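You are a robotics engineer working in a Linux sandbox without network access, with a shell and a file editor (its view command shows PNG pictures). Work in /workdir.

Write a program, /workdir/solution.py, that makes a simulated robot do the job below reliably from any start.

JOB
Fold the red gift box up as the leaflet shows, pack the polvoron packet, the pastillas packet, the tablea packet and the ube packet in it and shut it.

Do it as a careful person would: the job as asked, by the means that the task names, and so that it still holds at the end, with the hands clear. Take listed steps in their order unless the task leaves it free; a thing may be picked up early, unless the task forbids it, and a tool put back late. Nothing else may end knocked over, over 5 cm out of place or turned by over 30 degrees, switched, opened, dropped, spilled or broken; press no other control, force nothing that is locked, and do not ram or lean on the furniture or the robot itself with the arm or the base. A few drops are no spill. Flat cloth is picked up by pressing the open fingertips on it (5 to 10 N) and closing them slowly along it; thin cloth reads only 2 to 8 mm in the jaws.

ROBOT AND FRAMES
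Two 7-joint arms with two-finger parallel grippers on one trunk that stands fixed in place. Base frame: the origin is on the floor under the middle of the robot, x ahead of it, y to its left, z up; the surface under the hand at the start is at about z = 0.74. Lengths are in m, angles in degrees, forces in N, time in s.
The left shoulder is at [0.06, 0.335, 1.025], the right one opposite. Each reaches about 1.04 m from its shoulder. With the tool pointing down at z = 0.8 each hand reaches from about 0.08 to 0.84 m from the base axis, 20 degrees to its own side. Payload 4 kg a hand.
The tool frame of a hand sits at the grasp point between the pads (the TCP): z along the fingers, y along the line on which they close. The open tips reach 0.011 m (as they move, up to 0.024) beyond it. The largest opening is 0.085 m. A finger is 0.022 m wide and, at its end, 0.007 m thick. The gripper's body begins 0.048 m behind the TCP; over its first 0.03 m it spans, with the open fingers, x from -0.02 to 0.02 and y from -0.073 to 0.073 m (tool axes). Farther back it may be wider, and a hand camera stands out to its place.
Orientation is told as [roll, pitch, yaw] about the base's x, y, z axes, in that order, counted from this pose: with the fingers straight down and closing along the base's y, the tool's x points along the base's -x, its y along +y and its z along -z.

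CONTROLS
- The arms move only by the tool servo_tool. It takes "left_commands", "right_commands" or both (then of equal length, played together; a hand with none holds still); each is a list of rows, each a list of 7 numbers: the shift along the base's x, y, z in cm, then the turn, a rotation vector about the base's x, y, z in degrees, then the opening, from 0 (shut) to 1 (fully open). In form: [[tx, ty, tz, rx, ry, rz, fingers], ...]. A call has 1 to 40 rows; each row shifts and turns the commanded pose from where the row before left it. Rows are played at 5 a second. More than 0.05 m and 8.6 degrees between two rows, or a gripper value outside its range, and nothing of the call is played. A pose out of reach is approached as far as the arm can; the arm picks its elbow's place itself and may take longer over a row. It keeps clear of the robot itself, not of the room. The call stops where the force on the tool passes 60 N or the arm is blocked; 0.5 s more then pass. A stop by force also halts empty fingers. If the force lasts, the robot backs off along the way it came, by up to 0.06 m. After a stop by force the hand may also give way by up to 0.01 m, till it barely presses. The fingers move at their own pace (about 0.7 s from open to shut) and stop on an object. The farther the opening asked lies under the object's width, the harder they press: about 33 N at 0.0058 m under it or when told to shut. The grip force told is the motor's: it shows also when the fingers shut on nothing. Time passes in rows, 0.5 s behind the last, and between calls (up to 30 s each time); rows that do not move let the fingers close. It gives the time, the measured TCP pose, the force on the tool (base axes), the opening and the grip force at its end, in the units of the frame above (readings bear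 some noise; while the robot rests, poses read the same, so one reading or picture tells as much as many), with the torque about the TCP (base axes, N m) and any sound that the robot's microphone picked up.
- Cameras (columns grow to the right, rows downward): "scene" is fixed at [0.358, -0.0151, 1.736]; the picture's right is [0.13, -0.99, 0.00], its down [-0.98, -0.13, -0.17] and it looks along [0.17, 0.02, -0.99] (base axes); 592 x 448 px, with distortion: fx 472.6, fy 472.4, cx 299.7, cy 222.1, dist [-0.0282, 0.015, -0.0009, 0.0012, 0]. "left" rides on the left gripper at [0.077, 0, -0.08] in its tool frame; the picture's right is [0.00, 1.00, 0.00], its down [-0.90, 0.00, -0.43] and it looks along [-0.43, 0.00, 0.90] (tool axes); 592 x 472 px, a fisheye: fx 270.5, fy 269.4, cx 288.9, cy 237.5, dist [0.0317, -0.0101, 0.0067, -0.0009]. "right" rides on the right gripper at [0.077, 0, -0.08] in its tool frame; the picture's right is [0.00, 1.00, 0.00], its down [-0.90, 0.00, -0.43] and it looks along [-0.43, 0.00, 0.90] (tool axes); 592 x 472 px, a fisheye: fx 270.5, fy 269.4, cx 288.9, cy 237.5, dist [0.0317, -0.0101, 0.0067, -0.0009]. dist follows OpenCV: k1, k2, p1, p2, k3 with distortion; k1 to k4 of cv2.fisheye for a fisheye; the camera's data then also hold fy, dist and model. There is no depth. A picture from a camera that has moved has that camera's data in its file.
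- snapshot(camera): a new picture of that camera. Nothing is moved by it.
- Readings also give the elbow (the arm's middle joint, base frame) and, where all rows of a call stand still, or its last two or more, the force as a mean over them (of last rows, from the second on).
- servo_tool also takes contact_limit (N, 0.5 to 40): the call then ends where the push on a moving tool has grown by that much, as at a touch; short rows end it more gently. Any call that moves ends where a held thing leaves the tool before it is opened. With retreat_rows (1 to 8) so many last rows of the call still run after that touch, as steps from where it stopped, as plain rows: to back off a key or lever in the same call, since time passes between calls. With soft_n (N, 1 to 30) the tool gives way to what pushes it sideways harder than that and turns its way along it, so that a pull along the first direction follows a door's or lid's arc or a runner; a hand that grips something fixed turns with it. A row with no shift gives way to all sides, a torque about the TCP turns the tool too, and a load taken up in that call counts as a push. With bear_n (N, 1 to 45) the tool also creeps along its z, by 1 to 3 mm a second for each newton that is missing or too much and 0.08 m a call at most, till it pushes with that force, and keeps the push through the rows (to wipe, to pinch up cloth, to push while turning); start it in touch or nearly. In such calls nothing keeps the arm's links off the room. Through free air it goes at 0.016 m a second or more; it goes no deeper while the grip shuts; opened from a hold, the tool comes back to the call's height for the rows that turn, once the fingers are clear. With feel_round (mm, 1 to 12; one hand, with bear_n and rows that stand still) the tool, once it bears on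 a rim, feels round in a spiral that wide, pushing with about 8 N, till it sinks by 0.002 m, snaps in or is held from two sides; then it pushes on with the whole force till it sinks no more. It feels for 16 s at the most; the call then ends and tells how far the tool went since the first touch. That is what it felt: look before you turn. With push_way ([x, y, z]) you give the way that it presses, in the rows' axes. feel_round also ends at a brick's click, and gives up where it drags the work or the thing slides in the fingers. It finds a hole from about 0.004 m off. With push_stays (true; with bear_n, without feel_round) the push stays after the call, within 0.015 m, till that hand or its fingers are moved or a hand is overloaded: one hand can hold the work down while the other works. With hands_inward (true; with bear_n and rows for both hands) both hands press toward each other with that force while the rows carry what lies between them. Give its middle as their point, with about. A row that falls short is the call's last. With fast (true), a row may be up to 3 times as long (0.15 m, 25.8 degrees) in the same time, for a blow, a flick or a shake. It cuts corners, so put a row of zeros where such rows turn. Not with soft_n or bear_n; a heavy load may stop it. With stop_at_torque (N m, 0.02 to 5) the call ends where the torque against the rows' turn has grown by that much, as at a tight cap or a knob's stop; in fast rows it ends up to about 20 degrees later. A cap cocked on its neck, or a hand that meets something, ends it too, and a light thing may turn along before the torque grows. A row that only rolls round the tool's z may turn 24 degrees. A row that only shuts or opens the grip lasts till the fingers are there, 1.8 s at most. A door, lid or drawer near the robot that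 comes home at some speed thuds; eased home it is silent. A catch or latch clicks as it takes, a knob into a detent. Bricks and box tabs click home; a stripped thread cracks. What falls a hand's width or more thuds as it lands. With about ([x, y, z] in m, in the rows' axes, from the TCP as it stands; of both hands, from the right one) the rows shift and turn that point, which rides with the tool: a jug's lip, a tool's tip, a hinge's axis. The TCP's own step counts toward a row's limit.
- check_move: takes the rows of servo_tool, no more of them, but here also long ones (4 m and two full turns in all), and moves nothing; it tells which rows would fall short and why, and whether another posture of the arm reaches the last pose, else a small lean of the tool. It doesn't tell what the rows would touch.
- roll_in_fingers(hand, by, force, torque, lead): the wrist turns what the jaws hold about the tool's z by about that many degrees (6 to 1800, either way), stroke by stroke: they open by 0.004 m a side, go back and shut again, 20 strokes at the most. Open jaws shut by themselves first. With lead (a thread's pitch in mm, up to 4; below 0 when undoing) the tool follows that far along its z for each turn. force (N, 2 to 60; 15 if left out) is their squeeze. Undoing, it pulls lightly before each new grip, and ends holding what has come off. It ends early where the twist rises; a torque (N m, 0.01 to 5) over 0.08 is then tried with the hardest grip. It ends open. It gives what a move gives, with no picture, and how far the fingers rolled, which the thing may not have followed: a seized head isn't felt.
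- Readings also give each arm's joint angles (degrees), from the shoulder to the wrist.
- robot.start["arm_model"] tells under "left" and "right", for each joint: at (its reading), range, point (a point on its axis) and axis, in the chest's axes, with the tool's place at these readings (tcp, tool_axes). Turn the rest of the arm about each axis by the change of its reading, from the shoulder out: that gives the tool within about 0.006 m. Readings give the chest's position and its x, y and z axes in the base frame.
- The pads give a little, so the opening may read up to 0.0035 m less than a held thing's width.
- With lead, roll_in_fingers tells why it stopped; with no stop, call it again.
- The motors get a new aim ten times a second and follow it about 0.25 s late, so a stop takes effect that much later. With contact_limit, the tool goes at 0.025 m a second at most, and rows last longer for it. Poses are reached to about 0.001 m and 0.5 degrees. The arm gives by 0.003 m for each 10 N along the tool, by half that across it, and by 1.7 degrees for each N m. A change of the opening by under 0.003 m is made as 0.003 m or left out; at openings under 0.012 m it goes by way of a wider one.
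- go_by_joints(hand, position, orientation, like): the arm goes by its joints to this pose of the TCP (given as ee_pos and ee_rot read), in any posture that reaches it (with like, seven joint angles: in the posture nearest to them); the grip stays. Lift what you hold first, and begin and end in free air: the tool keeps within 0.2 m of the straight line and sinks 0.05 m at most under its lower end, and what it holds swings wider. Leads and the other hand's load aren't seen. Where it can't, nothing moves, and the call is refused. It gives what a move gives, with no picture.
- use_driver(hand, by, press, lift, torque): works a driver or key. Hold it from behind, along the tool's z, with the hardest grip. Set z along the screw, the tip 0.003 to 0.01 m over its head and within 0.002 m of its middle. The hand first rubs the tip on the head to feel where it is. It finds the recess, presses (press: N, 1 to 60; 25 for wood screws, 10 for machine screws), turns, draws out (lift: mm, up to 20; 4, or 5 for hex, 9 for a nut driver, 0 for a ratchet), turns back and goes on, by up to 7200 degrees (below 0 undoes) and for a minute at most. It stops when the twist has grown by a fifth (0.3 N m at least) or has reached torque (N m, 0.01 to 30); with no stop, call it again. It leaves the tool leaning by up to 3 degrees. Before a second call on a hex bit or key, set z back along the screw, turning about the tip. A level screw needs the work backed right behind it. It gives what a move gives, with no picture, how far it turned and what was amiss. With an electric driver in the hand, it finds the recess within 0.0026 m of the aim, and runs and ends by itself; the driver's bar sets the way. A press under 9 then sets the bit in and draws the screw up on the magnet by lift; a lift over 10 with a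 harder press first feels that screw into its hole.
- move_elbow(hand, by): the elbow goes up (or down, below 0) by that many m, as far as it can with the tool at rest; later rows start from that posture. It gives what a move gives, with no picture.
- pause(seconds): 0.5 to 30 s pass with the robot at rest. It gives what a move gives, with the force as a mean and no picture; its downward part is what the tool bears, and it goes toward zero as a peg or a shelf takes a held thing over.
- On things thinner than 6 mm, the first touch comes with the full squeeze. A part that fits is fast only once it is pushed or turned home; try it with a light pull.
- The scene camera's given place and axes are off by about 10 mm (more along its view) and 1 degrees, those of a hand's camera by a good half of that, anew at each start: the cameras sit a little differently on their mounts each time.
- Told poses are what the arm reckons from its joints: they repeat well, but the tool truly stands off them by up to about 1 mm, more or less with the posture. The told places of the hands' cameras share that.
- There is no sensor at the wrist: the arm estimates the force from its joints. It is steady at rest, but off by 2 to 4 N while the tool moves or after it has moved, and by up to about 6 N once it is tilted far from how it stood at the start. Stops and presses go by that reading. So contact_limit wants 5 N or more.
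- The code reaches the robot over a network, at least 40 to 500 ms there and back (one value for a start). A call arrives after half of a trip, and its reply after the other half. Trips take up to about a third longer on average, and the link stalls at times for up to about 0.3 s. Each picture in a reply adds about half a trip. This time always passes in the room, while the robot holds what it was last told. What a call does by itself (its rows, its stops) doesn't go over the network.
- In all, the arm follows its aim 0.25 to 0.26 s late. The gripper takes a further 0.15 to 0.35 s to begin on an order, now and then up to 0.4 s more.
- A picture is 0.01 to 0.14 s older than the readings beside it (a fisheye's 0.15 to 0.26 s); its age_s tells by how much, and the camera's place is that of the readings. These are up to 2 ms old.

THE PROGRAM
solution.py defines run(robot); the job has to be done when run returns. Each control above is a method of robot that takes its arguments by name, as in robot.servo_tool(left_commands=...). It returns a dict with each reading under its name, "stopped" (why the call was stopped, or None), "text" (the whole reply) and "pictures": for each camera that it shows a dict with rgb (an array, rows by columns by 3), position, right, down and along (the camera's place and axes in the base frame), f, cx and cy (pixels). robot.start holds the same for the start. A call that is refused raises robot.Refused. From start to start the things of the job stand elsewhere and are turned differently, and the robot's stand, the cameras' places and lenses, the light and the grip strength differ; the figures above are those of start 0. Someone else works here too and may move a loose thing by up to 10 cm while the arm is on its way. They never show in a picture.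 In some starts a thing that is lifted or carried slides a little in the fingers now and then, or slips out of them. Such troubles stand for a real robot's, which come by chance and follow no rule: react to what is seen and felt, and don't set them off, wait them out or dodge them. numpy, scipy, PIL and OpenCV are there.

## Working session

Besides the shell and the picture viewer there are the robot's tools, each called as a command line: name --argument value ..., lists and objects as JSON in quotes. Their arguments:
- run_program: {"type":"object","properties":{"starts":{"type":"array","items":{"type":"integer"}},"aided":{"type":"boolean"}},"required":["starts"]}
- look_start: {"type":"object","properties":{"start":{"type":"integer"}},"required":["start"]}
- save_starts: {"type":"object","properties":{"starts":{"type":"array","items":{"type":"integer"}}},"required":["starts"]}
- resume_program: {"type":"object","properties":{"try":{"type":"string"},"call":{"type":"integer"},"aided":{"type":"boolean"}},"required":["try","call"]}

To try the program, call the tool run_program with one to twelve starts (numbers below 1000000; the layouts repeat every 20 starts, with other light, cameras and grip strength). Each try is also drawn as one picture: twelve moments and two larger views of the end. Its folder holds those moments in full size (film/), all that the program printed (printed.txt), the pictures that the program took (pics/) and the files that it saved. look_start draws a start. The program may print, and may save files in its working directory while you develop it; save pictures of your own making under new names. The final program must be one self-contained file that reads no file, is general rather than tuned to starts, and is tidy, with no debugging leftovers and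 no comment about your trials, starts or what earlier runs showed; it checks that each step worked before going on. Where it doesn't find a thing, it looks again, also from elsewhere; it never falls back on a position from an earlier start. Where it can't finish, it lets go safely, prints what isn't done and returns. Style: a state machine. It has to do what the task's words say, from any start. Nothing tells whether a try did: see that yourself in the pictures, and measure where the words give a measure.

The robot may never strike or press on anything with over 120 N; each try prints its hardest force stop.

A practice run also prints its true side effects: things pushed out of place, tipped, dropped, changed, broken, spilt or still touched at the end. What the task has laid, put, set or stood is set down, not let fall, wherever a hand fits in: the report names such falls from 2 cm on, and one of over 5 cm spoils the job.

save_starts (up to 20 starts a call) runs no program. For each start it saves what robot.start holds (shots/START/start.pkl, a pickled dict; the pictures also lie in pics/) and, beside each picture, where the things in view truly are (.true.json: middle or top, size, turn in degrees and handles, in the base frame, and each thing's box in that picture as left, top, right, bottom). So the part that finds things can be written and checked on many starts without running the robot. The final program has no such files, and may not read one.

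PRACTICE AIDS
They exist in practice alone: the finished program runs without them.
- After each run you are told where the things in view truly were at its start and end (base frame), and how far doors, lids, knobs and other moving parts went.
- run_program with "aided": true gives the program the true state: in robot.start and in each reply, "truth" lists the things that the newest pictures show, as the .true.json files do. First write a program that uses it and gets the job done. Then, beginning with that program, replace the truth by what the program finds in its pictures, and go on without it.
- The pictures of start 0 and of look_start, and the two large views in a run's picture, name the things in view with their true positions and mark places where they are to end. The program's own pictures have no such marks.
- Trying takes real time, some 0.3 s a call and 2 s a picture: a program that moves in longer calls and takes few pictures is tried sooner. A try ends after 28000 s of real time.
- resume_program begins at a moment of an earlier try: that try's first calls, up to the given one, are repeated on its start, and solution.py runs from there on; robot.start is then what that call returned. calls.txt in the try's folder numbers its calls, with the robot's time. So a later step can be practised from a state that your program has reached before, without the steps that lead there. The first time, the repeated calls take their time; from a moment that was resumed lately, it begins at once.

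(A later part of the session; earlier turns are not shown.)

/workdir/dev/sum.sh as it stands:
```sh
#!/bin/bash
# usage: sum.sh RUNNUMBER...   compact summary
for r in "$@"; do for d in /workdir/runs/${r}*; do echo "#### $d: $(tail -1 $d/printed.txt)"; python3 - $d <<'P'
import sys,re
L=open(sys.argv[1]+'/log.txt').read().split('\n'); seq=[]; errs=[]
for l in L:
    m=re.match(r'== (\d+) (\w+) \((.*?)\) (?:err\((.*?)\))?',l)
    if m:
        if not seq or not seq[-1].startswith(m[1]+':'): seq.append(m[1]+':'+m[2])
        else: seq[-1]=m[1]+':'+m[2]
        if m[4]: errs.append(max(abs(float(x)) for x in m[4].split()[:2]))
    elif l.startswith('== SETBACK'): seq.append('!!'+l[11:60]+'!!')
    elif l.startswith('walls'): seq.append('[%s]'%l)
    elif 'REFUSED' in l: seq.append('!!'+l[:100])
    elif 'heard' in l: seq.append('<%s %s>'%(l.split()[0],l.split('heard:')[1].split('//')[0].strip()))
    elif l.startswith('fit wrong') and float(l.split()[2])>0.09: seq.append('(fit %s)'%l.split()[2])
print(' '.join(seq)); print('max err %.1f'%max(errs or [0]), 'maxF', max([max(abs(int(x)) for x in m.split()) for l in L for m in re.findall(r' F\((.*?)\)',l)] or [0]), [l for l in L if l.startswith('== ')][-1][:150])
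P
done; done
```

```bash
cd /workdir; dev/sum.sh 090 | sed 's/\[walls[^]]*\] //g'
```

```text
#### /workdir/runs/090_start64: The box is folded, packed and shut.
0:survey 19:front 51:back 86:ears 115:ears 136:sides <176 click, click> 189:sides <212 click, click> 220:pack 237:pack 254:pack 268:pack 282:flaps 307:flaps 319:shut 354:end
max err 2.0 maxF 42 == 354 end (481 2 0.5) err(0.9 -2.0 0.5) Lid 91/91 T 89/88 LWg 100/92 RWg 101/92
#### /workdir/runs/090_start65: The box is folded, packed and shut.
0:survey 19:front 41:back 76:ears 105:ears 126:sides <167 click, click> 177:sides <199 click, click> 207:pack 224:pack 244:pack 258:pack 275:flaps 292:flaps 304:shut 338:end
max err 2.3 maxF 43 == 338 end (491 1 0.5) err(1.1 -0.4 0.5) Lid 91/92 T 89/88 LWg 99/91 RWg 91/91
#### /workdir/runs/090_start66: sides: the box is not where it was
0:survey 19:front 40:back 75:ears 96:ears 126:sides !!the box is not where it was!! 166:sides <205 click, click>
max err 1.2 maxF 33 == 166 sides (491 -53 -0.7) err(-0.9 1.0 0.3) F 65/65 B 79/75 Lid -22/-15 T 5/-0 LFE 88/82 LBE 89/85 RFE 88/84 RBE 13/79 RW 46/46 RWg -4/-1
#### /workdir/runs/090_start67: The box is folded, packed and shut.
0:survey 19:front 40:back 75:ears 104:ears 125:sides <165 click, click> 175:sides <197 click, click> 205:pack 214:pack 231:pack 251:pack 265:pack !!the packet is not in the fingers!! 282:pack 299:flaps 324:flaps 336:shut 370:end
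max err 1.8 maxF 32 == 370 end (473 6 1.3) err(-0.4 0.2 0.3) Lid 92/91 T 89/88 LWg 102/91 RWg 87/92
#### /workdir/runs/090_start68: The box is folded, packed and shut.
0:survey 19:front 40:back 75:ears 104:ears 125:sides <163 click, click> 175:sides <198 click, click> 206:pack 223:pack 240:pack 254:pack 268:flaps 293:flaps 305:shut 339:end
max err 3.2 maxF 38 == 339 end (476 -1 0.9) err(0.6 -0.9 -0.1) Lid 91/91 T 89/88 LWg 100/92 RWg 97/92
#### /workdir/runs/090_start69: The box is folded, packed and shut.
0:survey 19:front 46:back 81:ears 110:ears 131:sides <168 click, click> 178:sides <200 click, click> 208:pack 225:pack 242:pack 256:pack 270:flaps 287:flaps 299:shut 333:end
max err 2.8 maxF 32 == 333 end (493 1 -0.4) err(1.3 -1.3 0.6) Lid 90/91 T 89/88 LWg 103/92 RWg 90/93
#### /workdir/runs/090_start70: The box is folded, packed and shut.
0:survey 19:front 40:back 75:ears 104:ears 125:sides <163 click, click> 173:sides <195 click, click> 204:pack 221:pack 238:pack 252:pack 266:flaps 283:flaps 303:shut 338:end
max err 3.0 maxF 29 == 338 end (469 5 0.7) err(0.9 -0.3 -0.3) Lid 91/91 T 89/88 LWg 92/92 RWg 45/90
#### /workdir/runs/090_start71: The box is folded, packed and shut.
0:survey 19:front !!a pose was out of reach!! 46:back 81:ears 111:ears 141:sides <185 click, click> 195:sides <226 click, click> 234:pack 251:pack 271:pack 288:pack 302:flaps 327:flaps 339:shut 373:end
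max err 1.9 maxF 30 == 373 end (472 -2 -0.1) err(0.1 -1.2 -0.1) Lid 91/91 T 89/88 LWg 104/92 RWg 94/93
#### /workdir/runs/090_start72: The box is folded, packed and shut.
0:survey 19:front 40:back 75:ears 104:ears 125:sides <163 click, click> 173:sides <195 click, click> 203:pack 220:pack 237:pack 251:pack !!the packet is not in the fingers!! 265:pack 279:flaps 296:flaps 316:shut 351:end
max err 2.3 maxF 30 == 351 end (476 -4 -0.1) err(-0.1 2.3 -0.1) Lid 91/92 T 89/88 LWg 105/92 RWg 45/91
#### /workdir/runs/090_start73: The box is folded, packed and shut.
0:survey 19:front 40:back 75:ears 104:ears 125:sides <163 click, click> 177:sides <202 click, click> 210:pack 227:pack 244:pack 258:pack 272:flaps 290:flaps 302:shut 337:end
max err 2.1 maxF 48 == 337 end (487 -12 1.7) err(0.3 -0.2 0.7) Lid 91/91 T 89/88 LWg 102/93 RWg 68/92
#### /workdir/runs/090_start74: The box is folded, packed and shut.
0:survey 19:front 45:back 80:ears 109:ears 130:sides <167 click, click> 180:sides <204 click, click> 212:pack 229:pack !!the packet is not in the fingers!! 244:pack 261:pack 275:pack 292:flaps 309:flaps 321:shut 355:end
max err 2.7 maxF 37 == 355 end (494 -0 1.1) err(1.1 -0.2 0.1) Lid 104/91 T 89/88 LWg 105/92 RWg 67/92
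#### /workdir/runs/090_start75: The box is folded, packed and shut.
0:survey 19:front 40:back 75:ears 104:ears 125:sides <162 click, click> 173:sides <195 click, click> 203:pack 220:pack 237:pack !!the packet is not in the fingers!! 251:pack 263:pack 277:pack 291:flaps 316:flaps 328:flaps 340:shut 374:end
max err 2.8 maxF 32 == 374 end (472 0 -0.1) err(0.3 -2.8 -0.1) Lid 87/91 T 89/88 LWg 87/92 RWg 83/92
```

```bash
cd /workdir; ls runs | tail -30; ls runs/090_start66; tail -30 runs/090_start66/log.txt | cut -c1-300; cat runs/090_start66/printed.txt | tail -20
```

```text
083_start52
083_start53
083_start54
083_start55
083_start56
083_start57
083_start58
083_start59
083_start60
083_start61
083_start62
083_start63
084_start57
085_start57
086_start57
087_start57
088_start57
089_start57
090_start64
090_start65
090_start66
090_start67
090_start68
090_start69
090_start70
090_start71
090_start72
090_start73
090_start74
090_start75
calls.txt
film
film.png
log.txt
pics
printed.txt
solution.py
174 take_ears:867  L(-93 1 51) F(-1 -2 2) w40 j120,-71,-51,34 g0 box(1 1 -0)  
175 take_ears:868  L(-90 2 51) F(-1 -0 2) w3 j120,-71,-51,34 g21 box(1 1 -0) LBE 89 LFE 89 
176 take_ears:870  L(-88 2 45) F(-1 1 19) w3 j103,-113,-43,86 g21 box(1 1 -0) B 83 LBE 92 LFE 92 RW 44 
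177 force_down:634  L(-89 -0 45) F(-1 2 5) w3 j103,-114,-44,87 g21 box(1 -1 -0) LFE 90 
178 force_down:634  L(-89 -0 45) F(-1 1 8) w3 j103,-114,-44,87 g22 box(1 -1 -0)  
179 force_down:634  L(-89 -0 45) F(-2 -0 12) w3 j103,-114,-44,87 g21 box(1 -1 -0)  
180 force_down:634  L(-88 -0 45) F(-2 0 15) w3 j103,-114,-43,86 g22 box(1 -1 1)  
181 force_down:634  L(-88 -1 44) F(-2 -2 19) w3 j103,-114,-43,86 g21 box(1 -1 -0) LFE 92 RW 43 
182 force_down:634  L(-88 -1 44) F(-2 -3 21) w4 j103,-113,-43,86 g21 box(1 -1 -0)  
183 draw_ears_down:853  L(-90 -1 45) F(-1 3 2) w3 j103,-114,-44,87 box(-0 -1 1) B 84 LFE 90 
184 leave_front:756  R(-60 -59 136) F(-0 -2 -0) w50 j112,-4,34,70 box(-1 -2 -0) LBE 90 
185 get_under_side:910  L(-98 -3 50) F(1 0 -1) w3 j111,-109,-29,84 box(-1 -3 -0) tilt10 LW 5 
186 get_under_side:911  R(265 1 125) F(0 -2 1) w0 j99,29,57,166 box(-1 -3 1) tilt10 RI -2 RR -2 
187 get_under_side:912  R(221 0 44) F(1 0 0) w0 j104,43,48,158 box(-1 -3 -0) tilt10 RW 34 
188 get_under_side:913  L(-89 -2 47) F(-1 1 0) w3 j103,-114,-44,87 box(1 -2 -0) LW 1 
walls 88 90 31 d4.9 y-0.4 0.061
191 fold_side:951  R(135 0 103) F(2 -1 0) w75 j106,44,46,132 box(1 -2 -0) RBE 90 RFE 90 RI 5 RR 6 RW 90 
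walls 83 90 86 d6.0 y-1.4 0.071
194 fold_side:953  R(81 1 75) F(3 -0 4) w56 j101,48,51,117 box(0 -3 -0) tilt1 RI 11 RR 90 
195 force_down:634  L(-88 -2 44) F(-1 -3 12) w3 j103,-114,-43,86 g22 box(0 -2 -0) LBE 93 LFE 93 
196 force_down:634  L(-87 -2 42) F(-3 -6 21) w4 j104,-113,-43,85 g22 box(0 -2 -0) LFE 94 RI 9 RR 92 
197 force_down:634  L(-87 -1 37) F(-4 -4 23) w3 j104,-112,-42,85 g22 box(2 -1 -1) LFE 92 
198 draw_ears_down:853  L(-90 -2 40) F(1 0 -0) w3 j103,-114,-44,87 box(1 -1 -0) tilt1 LBE 90 LFE 90 RR 94 
199 seat_tabs:924  R(79 0 33) F(2 0 8) w30 j99,53,52,111 box(-1 -1 -0) tilt1 B 91 RI 60 RR 99 
200 seat_tabs:928  R(82 0 34) F(0 1 3) w26 j100,53,52,111 box(-0 -1 -0) RI 72 RR 91 
201 seat_tabs:928  R(84 0 35) F(0 0 3) w23 j100,53,52,112 box(-0 -1 -0) RI 82 RR 84 
202 seat_tabs:928  R(85 1 35) F(-0 0 3) w19 j100,52,52,112 box(-0 -1 -0) RI 93 RR 77 
203 seat_tabs:928  R(89 0 35) F(1 0 3) w11 j100,52,52,112 box(-1 -1 -0) tilt1 LFE 91 RI 109 RR 69 
204 seat_tabs:928  R(89 0 35) F(-0 -0 3) w10 j100,52,52,112 box(-1 -1 -0) tilt1 LBE 92 
205 seat_tabs:931  R(90 0 33) F(2 -0 -2) w10 j100,53,52,112 box(-1 -2 -0) tilt1 RI 100 RR 81 heard: click, click
sides: the box is not where it was
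```

```bash
cd /workdir; cat src/1_geometry.py src/2_vision.py
```

```text
"""Fold the red gift box, pack the four packets in it and shut it.

Lengths are in mm, angles in degrees. Motions are written in the box's frame: u to its
right, v to its back (where the lid is), z up from the table. The hand on the +u side is
called "work" and the other one "hold"; mirroring the frame swaps the two.
"""
import re
from collections import Counter, namedtuple
from contextlib import contextmanager, suppress
from itertools import chain

import cv2
import numpy as np
from scipy import ndimage
from scipy.spatial.transform import Rotation

# ------------------------------------------------------------------------------ geometry

U, V, UP = np.eye(3)
HANDS = ("left", "right")
ROLES = ("work", "hold")
SIDE_SIGN = {"left": -1, "right": 1}
OPEN = 85
TABLE_HEIGHT = 740
CARD = 3


def sin(angle):
    return np.sin(np.radians(angle))


def cos(angle):
    return np.cos(np.radians(angle))


def unit(vector):
    return np.asarray(vector, float) / np.linalg.norm(vector)


def rot(axis, angle):
    return cv2.Rodrigues(unit(axis) * np.radians(angle))[0]


def turn_between(start, end):
    """Rotation vector, in degrees, that takes one set of axes to another."""
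    return Rotation.from_matrix(end @ start.T).as_rotvec(degrees=True)


def rectangle(u0, u1, v0, v1):
    return [(u0, v0), (u1, v0), (u1, v1), (u0, v1)]


def along_outline(corners, spacing):
    """Points round a polygon, at most `spacing` apart."""
    corners = np.array(corners, float)
    return np.vstack([np.linspace(a, b, int(np.linalg.norm(b - a) / spacing) + 1, endpoint=False)
                      for a, b in zip(corners, np.roll(corners, -1, axis=0))])


# A panel of the flat blank: the panel it hangs on, a point of its crease, the direction in
# which it leaves the crease, and its outline.
Panel = namedtuple("Panel", "parent crease outward outline")


def make_panels():
    panels = {
        "base": Panel(None, None, None, rectangle(-93.2, 93.2, -59, 59)),
        "front": Panel("base", (0, -59), (0, -1), rectangle(-90, 90, -121.3, -59)),
        "back": Panel("base", (0, 59), (0, 1), rectangle(-90, 90, 59, 121.9)),
        "lid": Panel("back", (0, 121.9), (0, 1), rectangle(-83, 83, 121.9, 236.6)),
        "tuck": Panel("lid", (0, 236.6), (0, 1), [(-79, 236.6), (79, 236.6), (79, 275), (73, 289),
                                                  (59, 295), (-59, 295), (-73, 289), (-79, 275)]),
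    }
    ear = np.array([(90, 61.5), (144.5, 61.5), (144.5, 105), (120, 119), (90, 119)])
    wing = [(81.7, 124), (90, 124), (104, 130), (119, 145), (137, 173), (137, 213), (85, 231), (81.7, 231)]
    for side, sign in SIDE_SIGN.items():
        for name, parent, crease, outline in (
                ("front ear", "front", 90, ear * (1, -1)),
                ("back ear", "back", 90, ear),
                ("wall", "base", 93.2, rectangle(93.2, 156.2, -60.5, 60.5)),
                ("rim", f"{side} wall", 156.2, rectangle(156.2, 163.1, -56.3, 56.3)),
                ("lining", f"{side} rim", 163.1, [(163.1, -56.3), (223.5, -54), (223.5, 54), (163.1, 56.3)]),
                ("wing", "lid", 81.7, wing)):
            panels[f"{side} {name}"] = Panel(parent, (sign * crease, 0), (sign, 0), np.array(outline) * (sign, 1))
    return panels


PANELS = make_panels()


def panel_frames(angles):
    """For each panel, the rotation and shift that take it from the flat blank to its place."""
    frames = {"base": (np.eye(3), UP * CARD / 2)}
    for name, panel in PANELS.items():
        if panel.parent:
            axes, shift = frames[panel.parent]
            fold = rot((panel.outward[1], -panel.outward[0], 0), angles.get(name, 0))
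            crease = np.array([*panel.crease, 0.0])
            frames[name] = axes @ fold, shift + axes @ (crease - fold @ crease)
    return frames


def box_frame(box):
    """Axes and origin of the box's frame in the robot's base frame; yaw 0 faces the robot."""
    return rot(UP, box["yaw"] - 90), np.array([box["x"], box["y"], box["z"]])


class Pose(namedtuple("Pose", "tcp axes opening")):
    """Place of the grasp point, tool axes (as columns) and opening of a hand."""

    def opened(self, opening):
        return self._replace(opening=opening)

    def shifted(self, *by):
        return self._replace(tcp=self.tcp + by)

    def backed(self, by):
        return self._replace(tcp=self.tcp - self.axes[:, 2] * by)

    def turned(self, point, axis, angle):
        turn = rot(axis, angle)
        return Pose(turn @ (self.tcp - point) + point, turn @ self.axes, self.opening)

    def mirrored(self):
        flip = np.diag([-1.0, 1, 1])
        return Pose(flip @ self.tcp, flip @ self.axes @ np.diag([1.0, -1, 1]), self.opening)


def upright(yaw=0, lean=0, towards=U):
    """Axes of a hand that points down, its camera in front at yaw 0, and then leans over."""
    down = np.array([[0, -1, 0], [-1, 0, 0], [0, 0, -1.0]])
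    return rot(np.cross(UP, towards), lean) @ rot(UP, yaw) @ down


def standing(direction, camera):
    """Axes of a hand that stands in `direction` from its tips, its camera towards `camera`."""
    z = -unit(direction)
    x = unit(camera - z * (z @ camera))
    return np.array([x, np.cross(z, x), z]).T


def tip_length(opening):
    """How far the fingertips reach beyond the grasp point: they swing on an arc."""
    return np.sqrt(57.5 ** 2 - (37 - (OPEN - opening) / 2) ** 2) - 33


def tips_at(point, axes, opening=0, offset=(0, 0, 0), foremost=None):
    """Pose that has the middle of the fingertips, moved by `offset` in tool axes, at a point.

    With `foremost`, the tips' leading corner in that direction comes level with the point.
    """
    point = np.array(point, float) - axes @ offset
    if foremost is not None:
        x, y, _ = np.abs(axes.T @ foremost)
        point -= foremost * (11 * x + (opening / 2 + 7) * y)
    return Pose(point - axes[:, 2] * tip_length(opening), axes, opening)


def finger_at(point, axes, opening, which, depth=3.5):
    """Pose that has the tip of the finger lying in the direction `which` at a point."""
    return tips_at(point, axes, opening, (0, (opening / 2 + depth) * np.sign(axes[:, 1] @ which), 0))


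# -------------------------------------------------------------------------------- vision

MOUNT_SPREAD = {"x": 6, "y": 6, "z": 6, "rx": 0.7, "ry": 0.7, "rz": 0.7}
MOUNT = {f"{hand} camera {axis}": spread for hand in HANDS for axis, spread in MOUNT_SPREAD.items()}
FINE = 2

# Pale and deep shades of each thing, as (redness, blueness), once the camera's cast is taken out.
SHADES = {"table": [(-0.07, -0.05), (-0.165, -0.08)],
          "paper": [(0, -0.025)],
          "card": [(0.29, -0.055), (0.4, -0.06), (0.55, -0.06)],
          "polvoron": [(0.01, -0.16), (0.02, -0.35)],
          "pastillas": [(0.04, 0.025), (0.12, 0.035), (0.22, 0.04)],
          "tablea": [(0.1, -0.11), (0.19, -0.09), (0.25, -0.21)],
          "ube": [(0.07, 0.13), (0.2, 0.3)]}


def without_cast(redness, blueness):
    """Shift a picture's colours so that the green table has its usual shade."""
    table = redness < -0.06
    if table.mean() < 0.03:
        return redness, blueness
    usual = np.mean(SHADES["table"], axis=0)
    return (image - np.median(image[table]) + shade for image, shade in zip((redness, blueness), usual))


class View:
    """A hand camera's picture. `state` holds what is known of the box and the camera mounts."""

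    def __init__(self, hand, picture):
        self.hand = hand
        self.picture = picture
        self.position = 1000 * np.array(picture["position"])
        self.axes = np.array([picture["right"], picture["down"], picture["along"]]).T
        rgb = cv2.GaussianBlur(picture["rgb"].astype(np.float32), (0, 0), 0.8)
        red, green, blue = cv2.split(rgb)
        redness, blueness = without_cast((red - green) / (red + green + 20), (blue - green) / (blue + green + 20))
        gaps = [np.min([np.hypot(redness - r, blueness - b) for r, b in shades], axis=0) for shades in SHADES.values()]
        nearest = np.argmin(gaps, axis=0)
        self.dark = (rgb.max(axis=2) < 100) & (np.ptp(rgb, axis=2) < 14)
        self.colours = {name: (nearest == index) & ~self.dark for index, name in enumerate(SHADES)}
        self.box = self.find_card((red - green - 7) / (red + green + 10))

    def share_around(self, outline, mask):
        """How much of a band round an outline is set in a mask.

        Dark places above the middle of the picture, where no fingers are, are shadow and count little.
        """
        band = np.zeros(mask.shape, np.uint8)
        for value, thickness in ((1, 17), (0, 7), (0, cv2.FILLED)):
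            cv2.drawContours(band, [outline], -1, value, thickness)
        above_fingers = np.arange(len(band))[:, None] < self.picture["cy"] + 15
        weights = band * np.where(self.dark & above_fingers, 0.2, 1)
        return weights[mask].sum() / max(weights.sum(), 1)

    def find_card(self, redness):
        """The red card; small red patches, the leaflet's drawings and dark places tell nothing about it."""
        fine = cv2.resize(redness, None, fx=FINE, fy=FINE, interpolation=cv2.INTER_CUBIC)
        red = cv2.morphologyEx((fine > 0.1).astype(np.uint8), cv2.MORPH_OPEN, np.ones((3, 3)))
        patches = [patch for patch in cv2.findContours(red, cv2.RETR_EXTERNAL, cv2.CHAIN_APPROX_NONE)[0]
                   if len(patch) > 100 and self.share_around(patch // FINE, self.colours["table"]) > 0.17]
        areas = [cv2.contourArea(patch) for patch in patches]
        card = np.zeros_like(red)
        cv2.drawContours(card, [p for p, area in zip(patches, areas) if area > max(areas) / 4], -1, 1, -1)
        return Silhouette(self, card, self.dark | (redness > 0.1))

    def patches(self, colour):
        """A mask for each patch of a colour that lies on the table or in the box, its print filled in."""
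        mask = cv2.morphologyEx(self.colours[colour].astype(np.uint8), cv2.MORPH_OPEN, np.ones((3, 3)))
        mask = cv2.morphologyEx(mask, cv2.MORPH_CLOSE, np.ones((5, 5)))
        table = self.colours["table"]
        for outline in cv2.findContours(mask, cv2.RETR_EXTERNAL, cv2.CHAIN_APPROX_SIMPLE)[0]:
            hull = cv2.convexHull(outline)
            if cv2.contourArea(outline) > 250 and self.share_around(hull, table | self.box.inside) > 0.6:
                patch = cv2.fillConvexPoly(np.zeros_like(mask), hull, 1)
                yield cv2.dilate(patch, np.ones((3, 3))) & ~table | patch

    def project(self, points, state):
        mount = np.array([state[f"{self.hand} camera {axis}"] for axis in MOUNT_SPREAD])
        local = ((points - self.position) @ self.axes - mount[:3]) @ cv2.Rodrigues(np.radians(mount[3:]))[0]
        radius = np.hypot(local[..., 0], local[..., 1]) + 1e-9
        angle = np.minimum(np.arctan2(radius, local[..., 2]), 1.6)
        lens = self.picture
        scale = angle * np.polyval([*lens["dist"][::-1], 1], angle ** 2) / radius
        return local[..., :2] * scale[..., None] * (lens["f"], lens["fy"]) + (lens["cx"], lens["cy"])

    def sample(self, image, points, state):
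        """Values of an image of this view at points in the room; 0 where they are out of it."""
        pixels = self.project(points, state)
        return ndimage.map_coordinates(image.astype(np.float32), [pixels[..., 1], pixels[..., 0]], order=1)


class Silhouette:
    """Where a view shows a thing, where it surely does not, and how far the outline is."""

    def __init__(self, view, fine_mask, unknown):
        self.view = view
        self.inside = fine_mask[::FINE, ::FINE] > 0
        self.outside = ~self.inside & ~unknown
        inward, outward = (cv2.distanceTransform(m, cv2.DIST_L2, 5) for m in (fine_mask, 1 - fine_mask))
        self.distance = cv2.GaussianBlur(np.where(fine_mask, 0.5 - inward, outward - 0.5), (0, 0), 1) / FINE
        hidden = ndimage.binary_opening(~self.inside & unknown, iterations=2)
        self.trusted = ~ndimage.binary_dilation(hidden, iterations=4, border_value=1)

    def draw(self, faces, state):
        """Mask of a shape's faces in this view, and the pixels of their points."""
        mask = np.zeros(self.inside.shape, np.uint8)
        pixels = self.view.project(np.vstack(faces), state)
        for face in np.split(np.round(pixels * 16).astype(np.int32), np.cumsum([len(f) for f in faces])[:-1]):
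            cv2.fillPoly(mask, [face], 1, shift=4)
        return mask, pixels

    def outline_points(self, faces, state):
        """Indices of the shape's points that lie on its outline and are in plain view."""
        mask, pixels = self.draw(faces, state)
        mask = cv2.morphologyEx(mask, cv2.MORPH_CLOSE, np.ones((5, 5)))
        depth = cv2.GaussianBlur(mask.astype(np.float32), (0, 0), 1.5)
        depth, trusted = (ndimage.map_coordinates(image, pixels.T[::-1], order=1)
                          for image in (depth, self.trusted.astype(np.float32)))
        return np.flatnonzero((depth < 0.76) & (trusted > 0.9))

    def offsets(self, points, state):
        """Signed distances, in pixels, of points from the outline seen."""
        pixels = (self.view.project(points, state) + 0.5) * FINE - 0.5
        return ndimage.map_coordinates(self.distance, pixels.T[::-1], order=1, mode="nearest")


def mismatch(shape, silhouettes, state):
    """Area in which a shape and its pictures disagree, as a share of the area seen."""
    faces = shape(state, rough=True)
    wrong = seen = 0
    for silhouette in silhouettes:
        drawn = silhouette.draw(faces, state)[0] > 0
        wrong += np.count_nonzero(drawn & silhouette.outside) + np.count_nonzero(silhouette.inside & ~drawn)
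        seen += np.count_nonzero(silhouette.inside)
    return wrong / seen if seen else np.inf


def search(shape, silhouettes, state, steps):
    """Rough fit: vary the values named in `steps`, in ever smaller steps, to lessen the mismatch."""
    least = mismatch(shape, silhouettes, state)
    for scale in (1, 0.5, 0.25, 0.125):
        for _ in range(8):
            before = least
            for name, step in steps.items():
                for sign in (1, -1):
                    trial = {**state, name: state[name] + sign * step * scale}
                    wrong = mismatch(shape, silhouettes, trial)
                    if wrong < least - 3e-4:
                        state, least = trial, wrong
                        break
            if least == before:
                break
    return state


def refine(shape, silhouettes, state, spreads):
    """Fine fit of the outline; `spreads` names the values to fit and how far off they may be.

    Returns the new state and the median distance, in pixels, that is left.
    """
    names = list(spreads)
    first = np.array([state[name] for name in names], float)
    stiffness = np.diag([4 / spread ** 2 for spread in spreads.values()])
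    values = first.copy()
    left = np.zeros(0)

    def offsets(trial, chosen):
        trial = {**state, **dict(zip(names, trial))}
        points = np.vstack(shape(trial))
        return np.concatenate([s.offsets(points[which], trial) for s, which in zip(silhouettes, chosen)])

    for tolerance in (8, 8, 5, 5, 3, 3, 2, 1.5, 1.2, 1, 1, 1):
        current = {**state, **dict(zip(names, values))}
        chosen = [s.outline_points(shape(current), current) for s in silhouettes]
        left = offsets(values, chosen)
        slopes = np.array([offsets(values + step, chosen) - offsets(values - step, chosen)
                           for step in 0.2 * np.eye(len(names))]) / 0.4
        weighted = slopes / (1 + (left / tolerance) ** 2) ** 2
        values -= np.linalg.solve(weighted @ slopes.T + stiffness, weighted @ left + stiffness @ (values - first))
    return {**state, **dict(zip(names, values))}, np.median(np.abs(left)) if len(left) > 15 else np.inf


def card_faces(spacing, layers):
    outlines = {name: along_outline(panel.outline, spacing) for name, panel in PANELS.items()}
    return [(name, np.column_stack([outline, np.full(len(outline), layer)]))
            for name, outline in outlines.items() for layer in layers]


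ROUGH_FACES = card_faces(40, [0])
FINE_FACES = card_faces(7, [CARD / 2, -CARD / 4])


def box_shape(state, rough=False):
    """The faces of the box's panels, in the base frame."""
    axes, origin = box_frame(state)
    frames = panel_frames(state)
    return [face @ (axes @ frames[name][0]).T + (axes @ frames[name][1] + origin)
            for name, face in (ROUGH_FACES if rough else FINE_FACES)]


def fit_box(views, state, creases):
    """The box's place and the angles of these creases, and how badly that suits the views."""
    silhouettes = [view.box for view in views]
    place = {"x": 16, "y": 16, "yaw": 6}
    state = search(box_shape, silhouettes, state, place)
    for name in creases:
        trials = [{**state, name: angle} for angle in (state[name], *range(-15, 95, 15))]
        wrong = [mismatch(box_shape, silhouettes, trial) + 0.002 * (trial[name] != state[name]) for trial in trials]
        state = trials[np.argmin(wrong)]
    state = search(box_shape, silhouettes, state, {**place, **dict.fromkeys(creases, 12)})
    state = refine(box_shape, silhouettes, state, {**place, **dict.fromkeys(creases, 6)})[0]
    return state, mismatch(box_shape, silhouettes, state)


GRID_STEP = 5
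GRID_CORNER = np.array([100, -750])
GRID = np.stack(np.meshgrid(np.arange(190), np.arange(300), indexing="ij"), -1) * GRID_STEP + GRID_CORNER


def seen_from_above(views, images, state, height=0):
    """For each cell of a grid over the table, in how many of the views' images it is set."""
    cells = np.dstack([GRID, np.full(GRID.shape[:2], state["z"] + height)])
    return sum(view.sample(image, cells, state) for view, image in zip(views, images))


def find_blank(views, state):
    """Rough place of the flat blank, or None if it is not in the views."""
    red = seen_from_above(views, [view.box.inside for view in views], state) > 0.5
    if red.sum() * GRID_STEP ** 2 < 50000:
        return None
    middle = np.median(GRID[red], axis=0)
    silhouettes = [view.box for view in views]
    guesses = [{**state, "x": middle[0] - 50 * cos(yaw), "y": middle[1] - 50 * sin(yaw), "yaw": yaw}
               for yaw in range(-180, 180, 15)]
    guesses.sort(key=lambda guess: mismatch(box_shape, silhouettes, guess))
    fits = [search(box_shape, silhouettes, guess, {"x": 24, "y": 24, "yaw": 8}) for guess in guesses[:3]]
    best = min(fits, key=lambda fit: mismatch(box_shape, silhouettes, fit))
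    return best if mismatch(box_shape, silhouettes, best) < 0.25 else None


def map_clearance(views, state):
    """For each cell of the grid, how far it is from whatever stands round the flat blank."""
    free = seen_from_above(views, [view.colours["table"] | view.box.inside for view in views], state) > 0.7
    free = ~ndimage.binary_opening(~free, iterations=1, border_value=1)
    return GRID_STEP * (ndimage.distance_transform_edt(free) - ndimage.distance_transform_edt(~free))


def free_place(clearance, box, wish):
    """The place nearest to the one wished for to which the box can slide without touching anything."""
    axes, origin = box_frame(box)
    outline = (np.vstack(box_shape(box))[::5] - origin) @ axes
    steps = np.arange(-160, 161, 10)
    shifts = np.stack(np.meshgrid(steps, steps), -1).reshape(-1, 1, 2)
    room = []
    for share in np.linspace(0, 1, 9):
        turned = outline @ rot(UP, box["yaw"] + share * (wish["yaw"] - box["yaw"]) - 90).T
        cells = ((origin + turned)[:, :2] + share * shifts - GRID_CORNER) / GRID_STEP
        room.append(ndimage.map_coordinates(clearance, cells.transpose(2, 0, 1), order=1, mode="nearest"))
    intrusion = np.max(np.minimum(room[0], 14) - np.array(room), axis=(0, 2)).clip(0)
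    places = origin[:2] + shifts[:, 0]
    x, y = places[np.argmin(np.linalg.norm(places - (wish["x"], wish["y"]), axis=1) + 12 * intrusion)]
    return {**box, "x": x, "y": y, "yaw": wish["yaw"]}


# Length, width and height of each packet, in the order in which they are packed.
PACKETS = {"polvoron": (62, 40, 22), "pastillas": (60, 36, 20), "tablea": (52, 36, 24), "ube": (64, 32, 18)}
CUBE_FACES = [np.insert(along_outline(rectangle(-0.5, 0.5, -0.5, 0.5), 0.13), axis, level, axis=1) + UP / 2
              for axis in range(3) for level in (-0.5, 0.5)]


def packet_shape(state, rough=False):
    """The faces of a packet, in the base frame; its length lies along the u of its own frame."""
    axes, origin = box_frame(state)
    return [(face[::8] if rough else face) * state["size"] @ axes.T + origin for face in CUBE_FACES]


def find_packet(views, box, name):
    """Place, turn and size as it lies of a packet near the box, or None if no view shows it well."""
    length, width, height = PACKETS[name]
    cells = np.dstack([GRID, np.full(GRID.shape[:2], box["z"] + 0.7 * height)])
    best, least = None, 0.25
    for view in views:
        for patch in view.patches(name):
            footprint = GRID[view.sample(patch, cells, box) > 0.5]
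            if not 0.4 < len(footprint) * GRID_STEP ** 2 / (length * width) < 2.6:
                continue
            x, y = footprint.mean(axis=0)
            if abs(x - box["x"]) > 330 or abs(y - box["y"]) > 600:
                continue
            seen = [Silhouette(view, cv2.resize(patch, None, fx=FINE, fy=FINE), view.dark)]
            for size, doubt in (((length, width, height), 0), ((length, height, width), 0.05)):
                fit = min(({**box, "x": x, "y": y, "yaw": yaw, "size": size} for yaw in range(-90, 90, 15)),
                          key=lambda guess: mismatch(packet_shape, seen, guess))
                fit = search(packet_shape, seen, fit, {"x": 4, "y": 4, "yaw": 8})
                fit = refine(packet_shape, seen, fit, {"x": 4, "y": 4, "yaw": 8})[0]
                wrong = mismatch(packet_shape, seen, fit) + doubt
                if wrong < least:
                    best, least = fit, wrong
    return best
```

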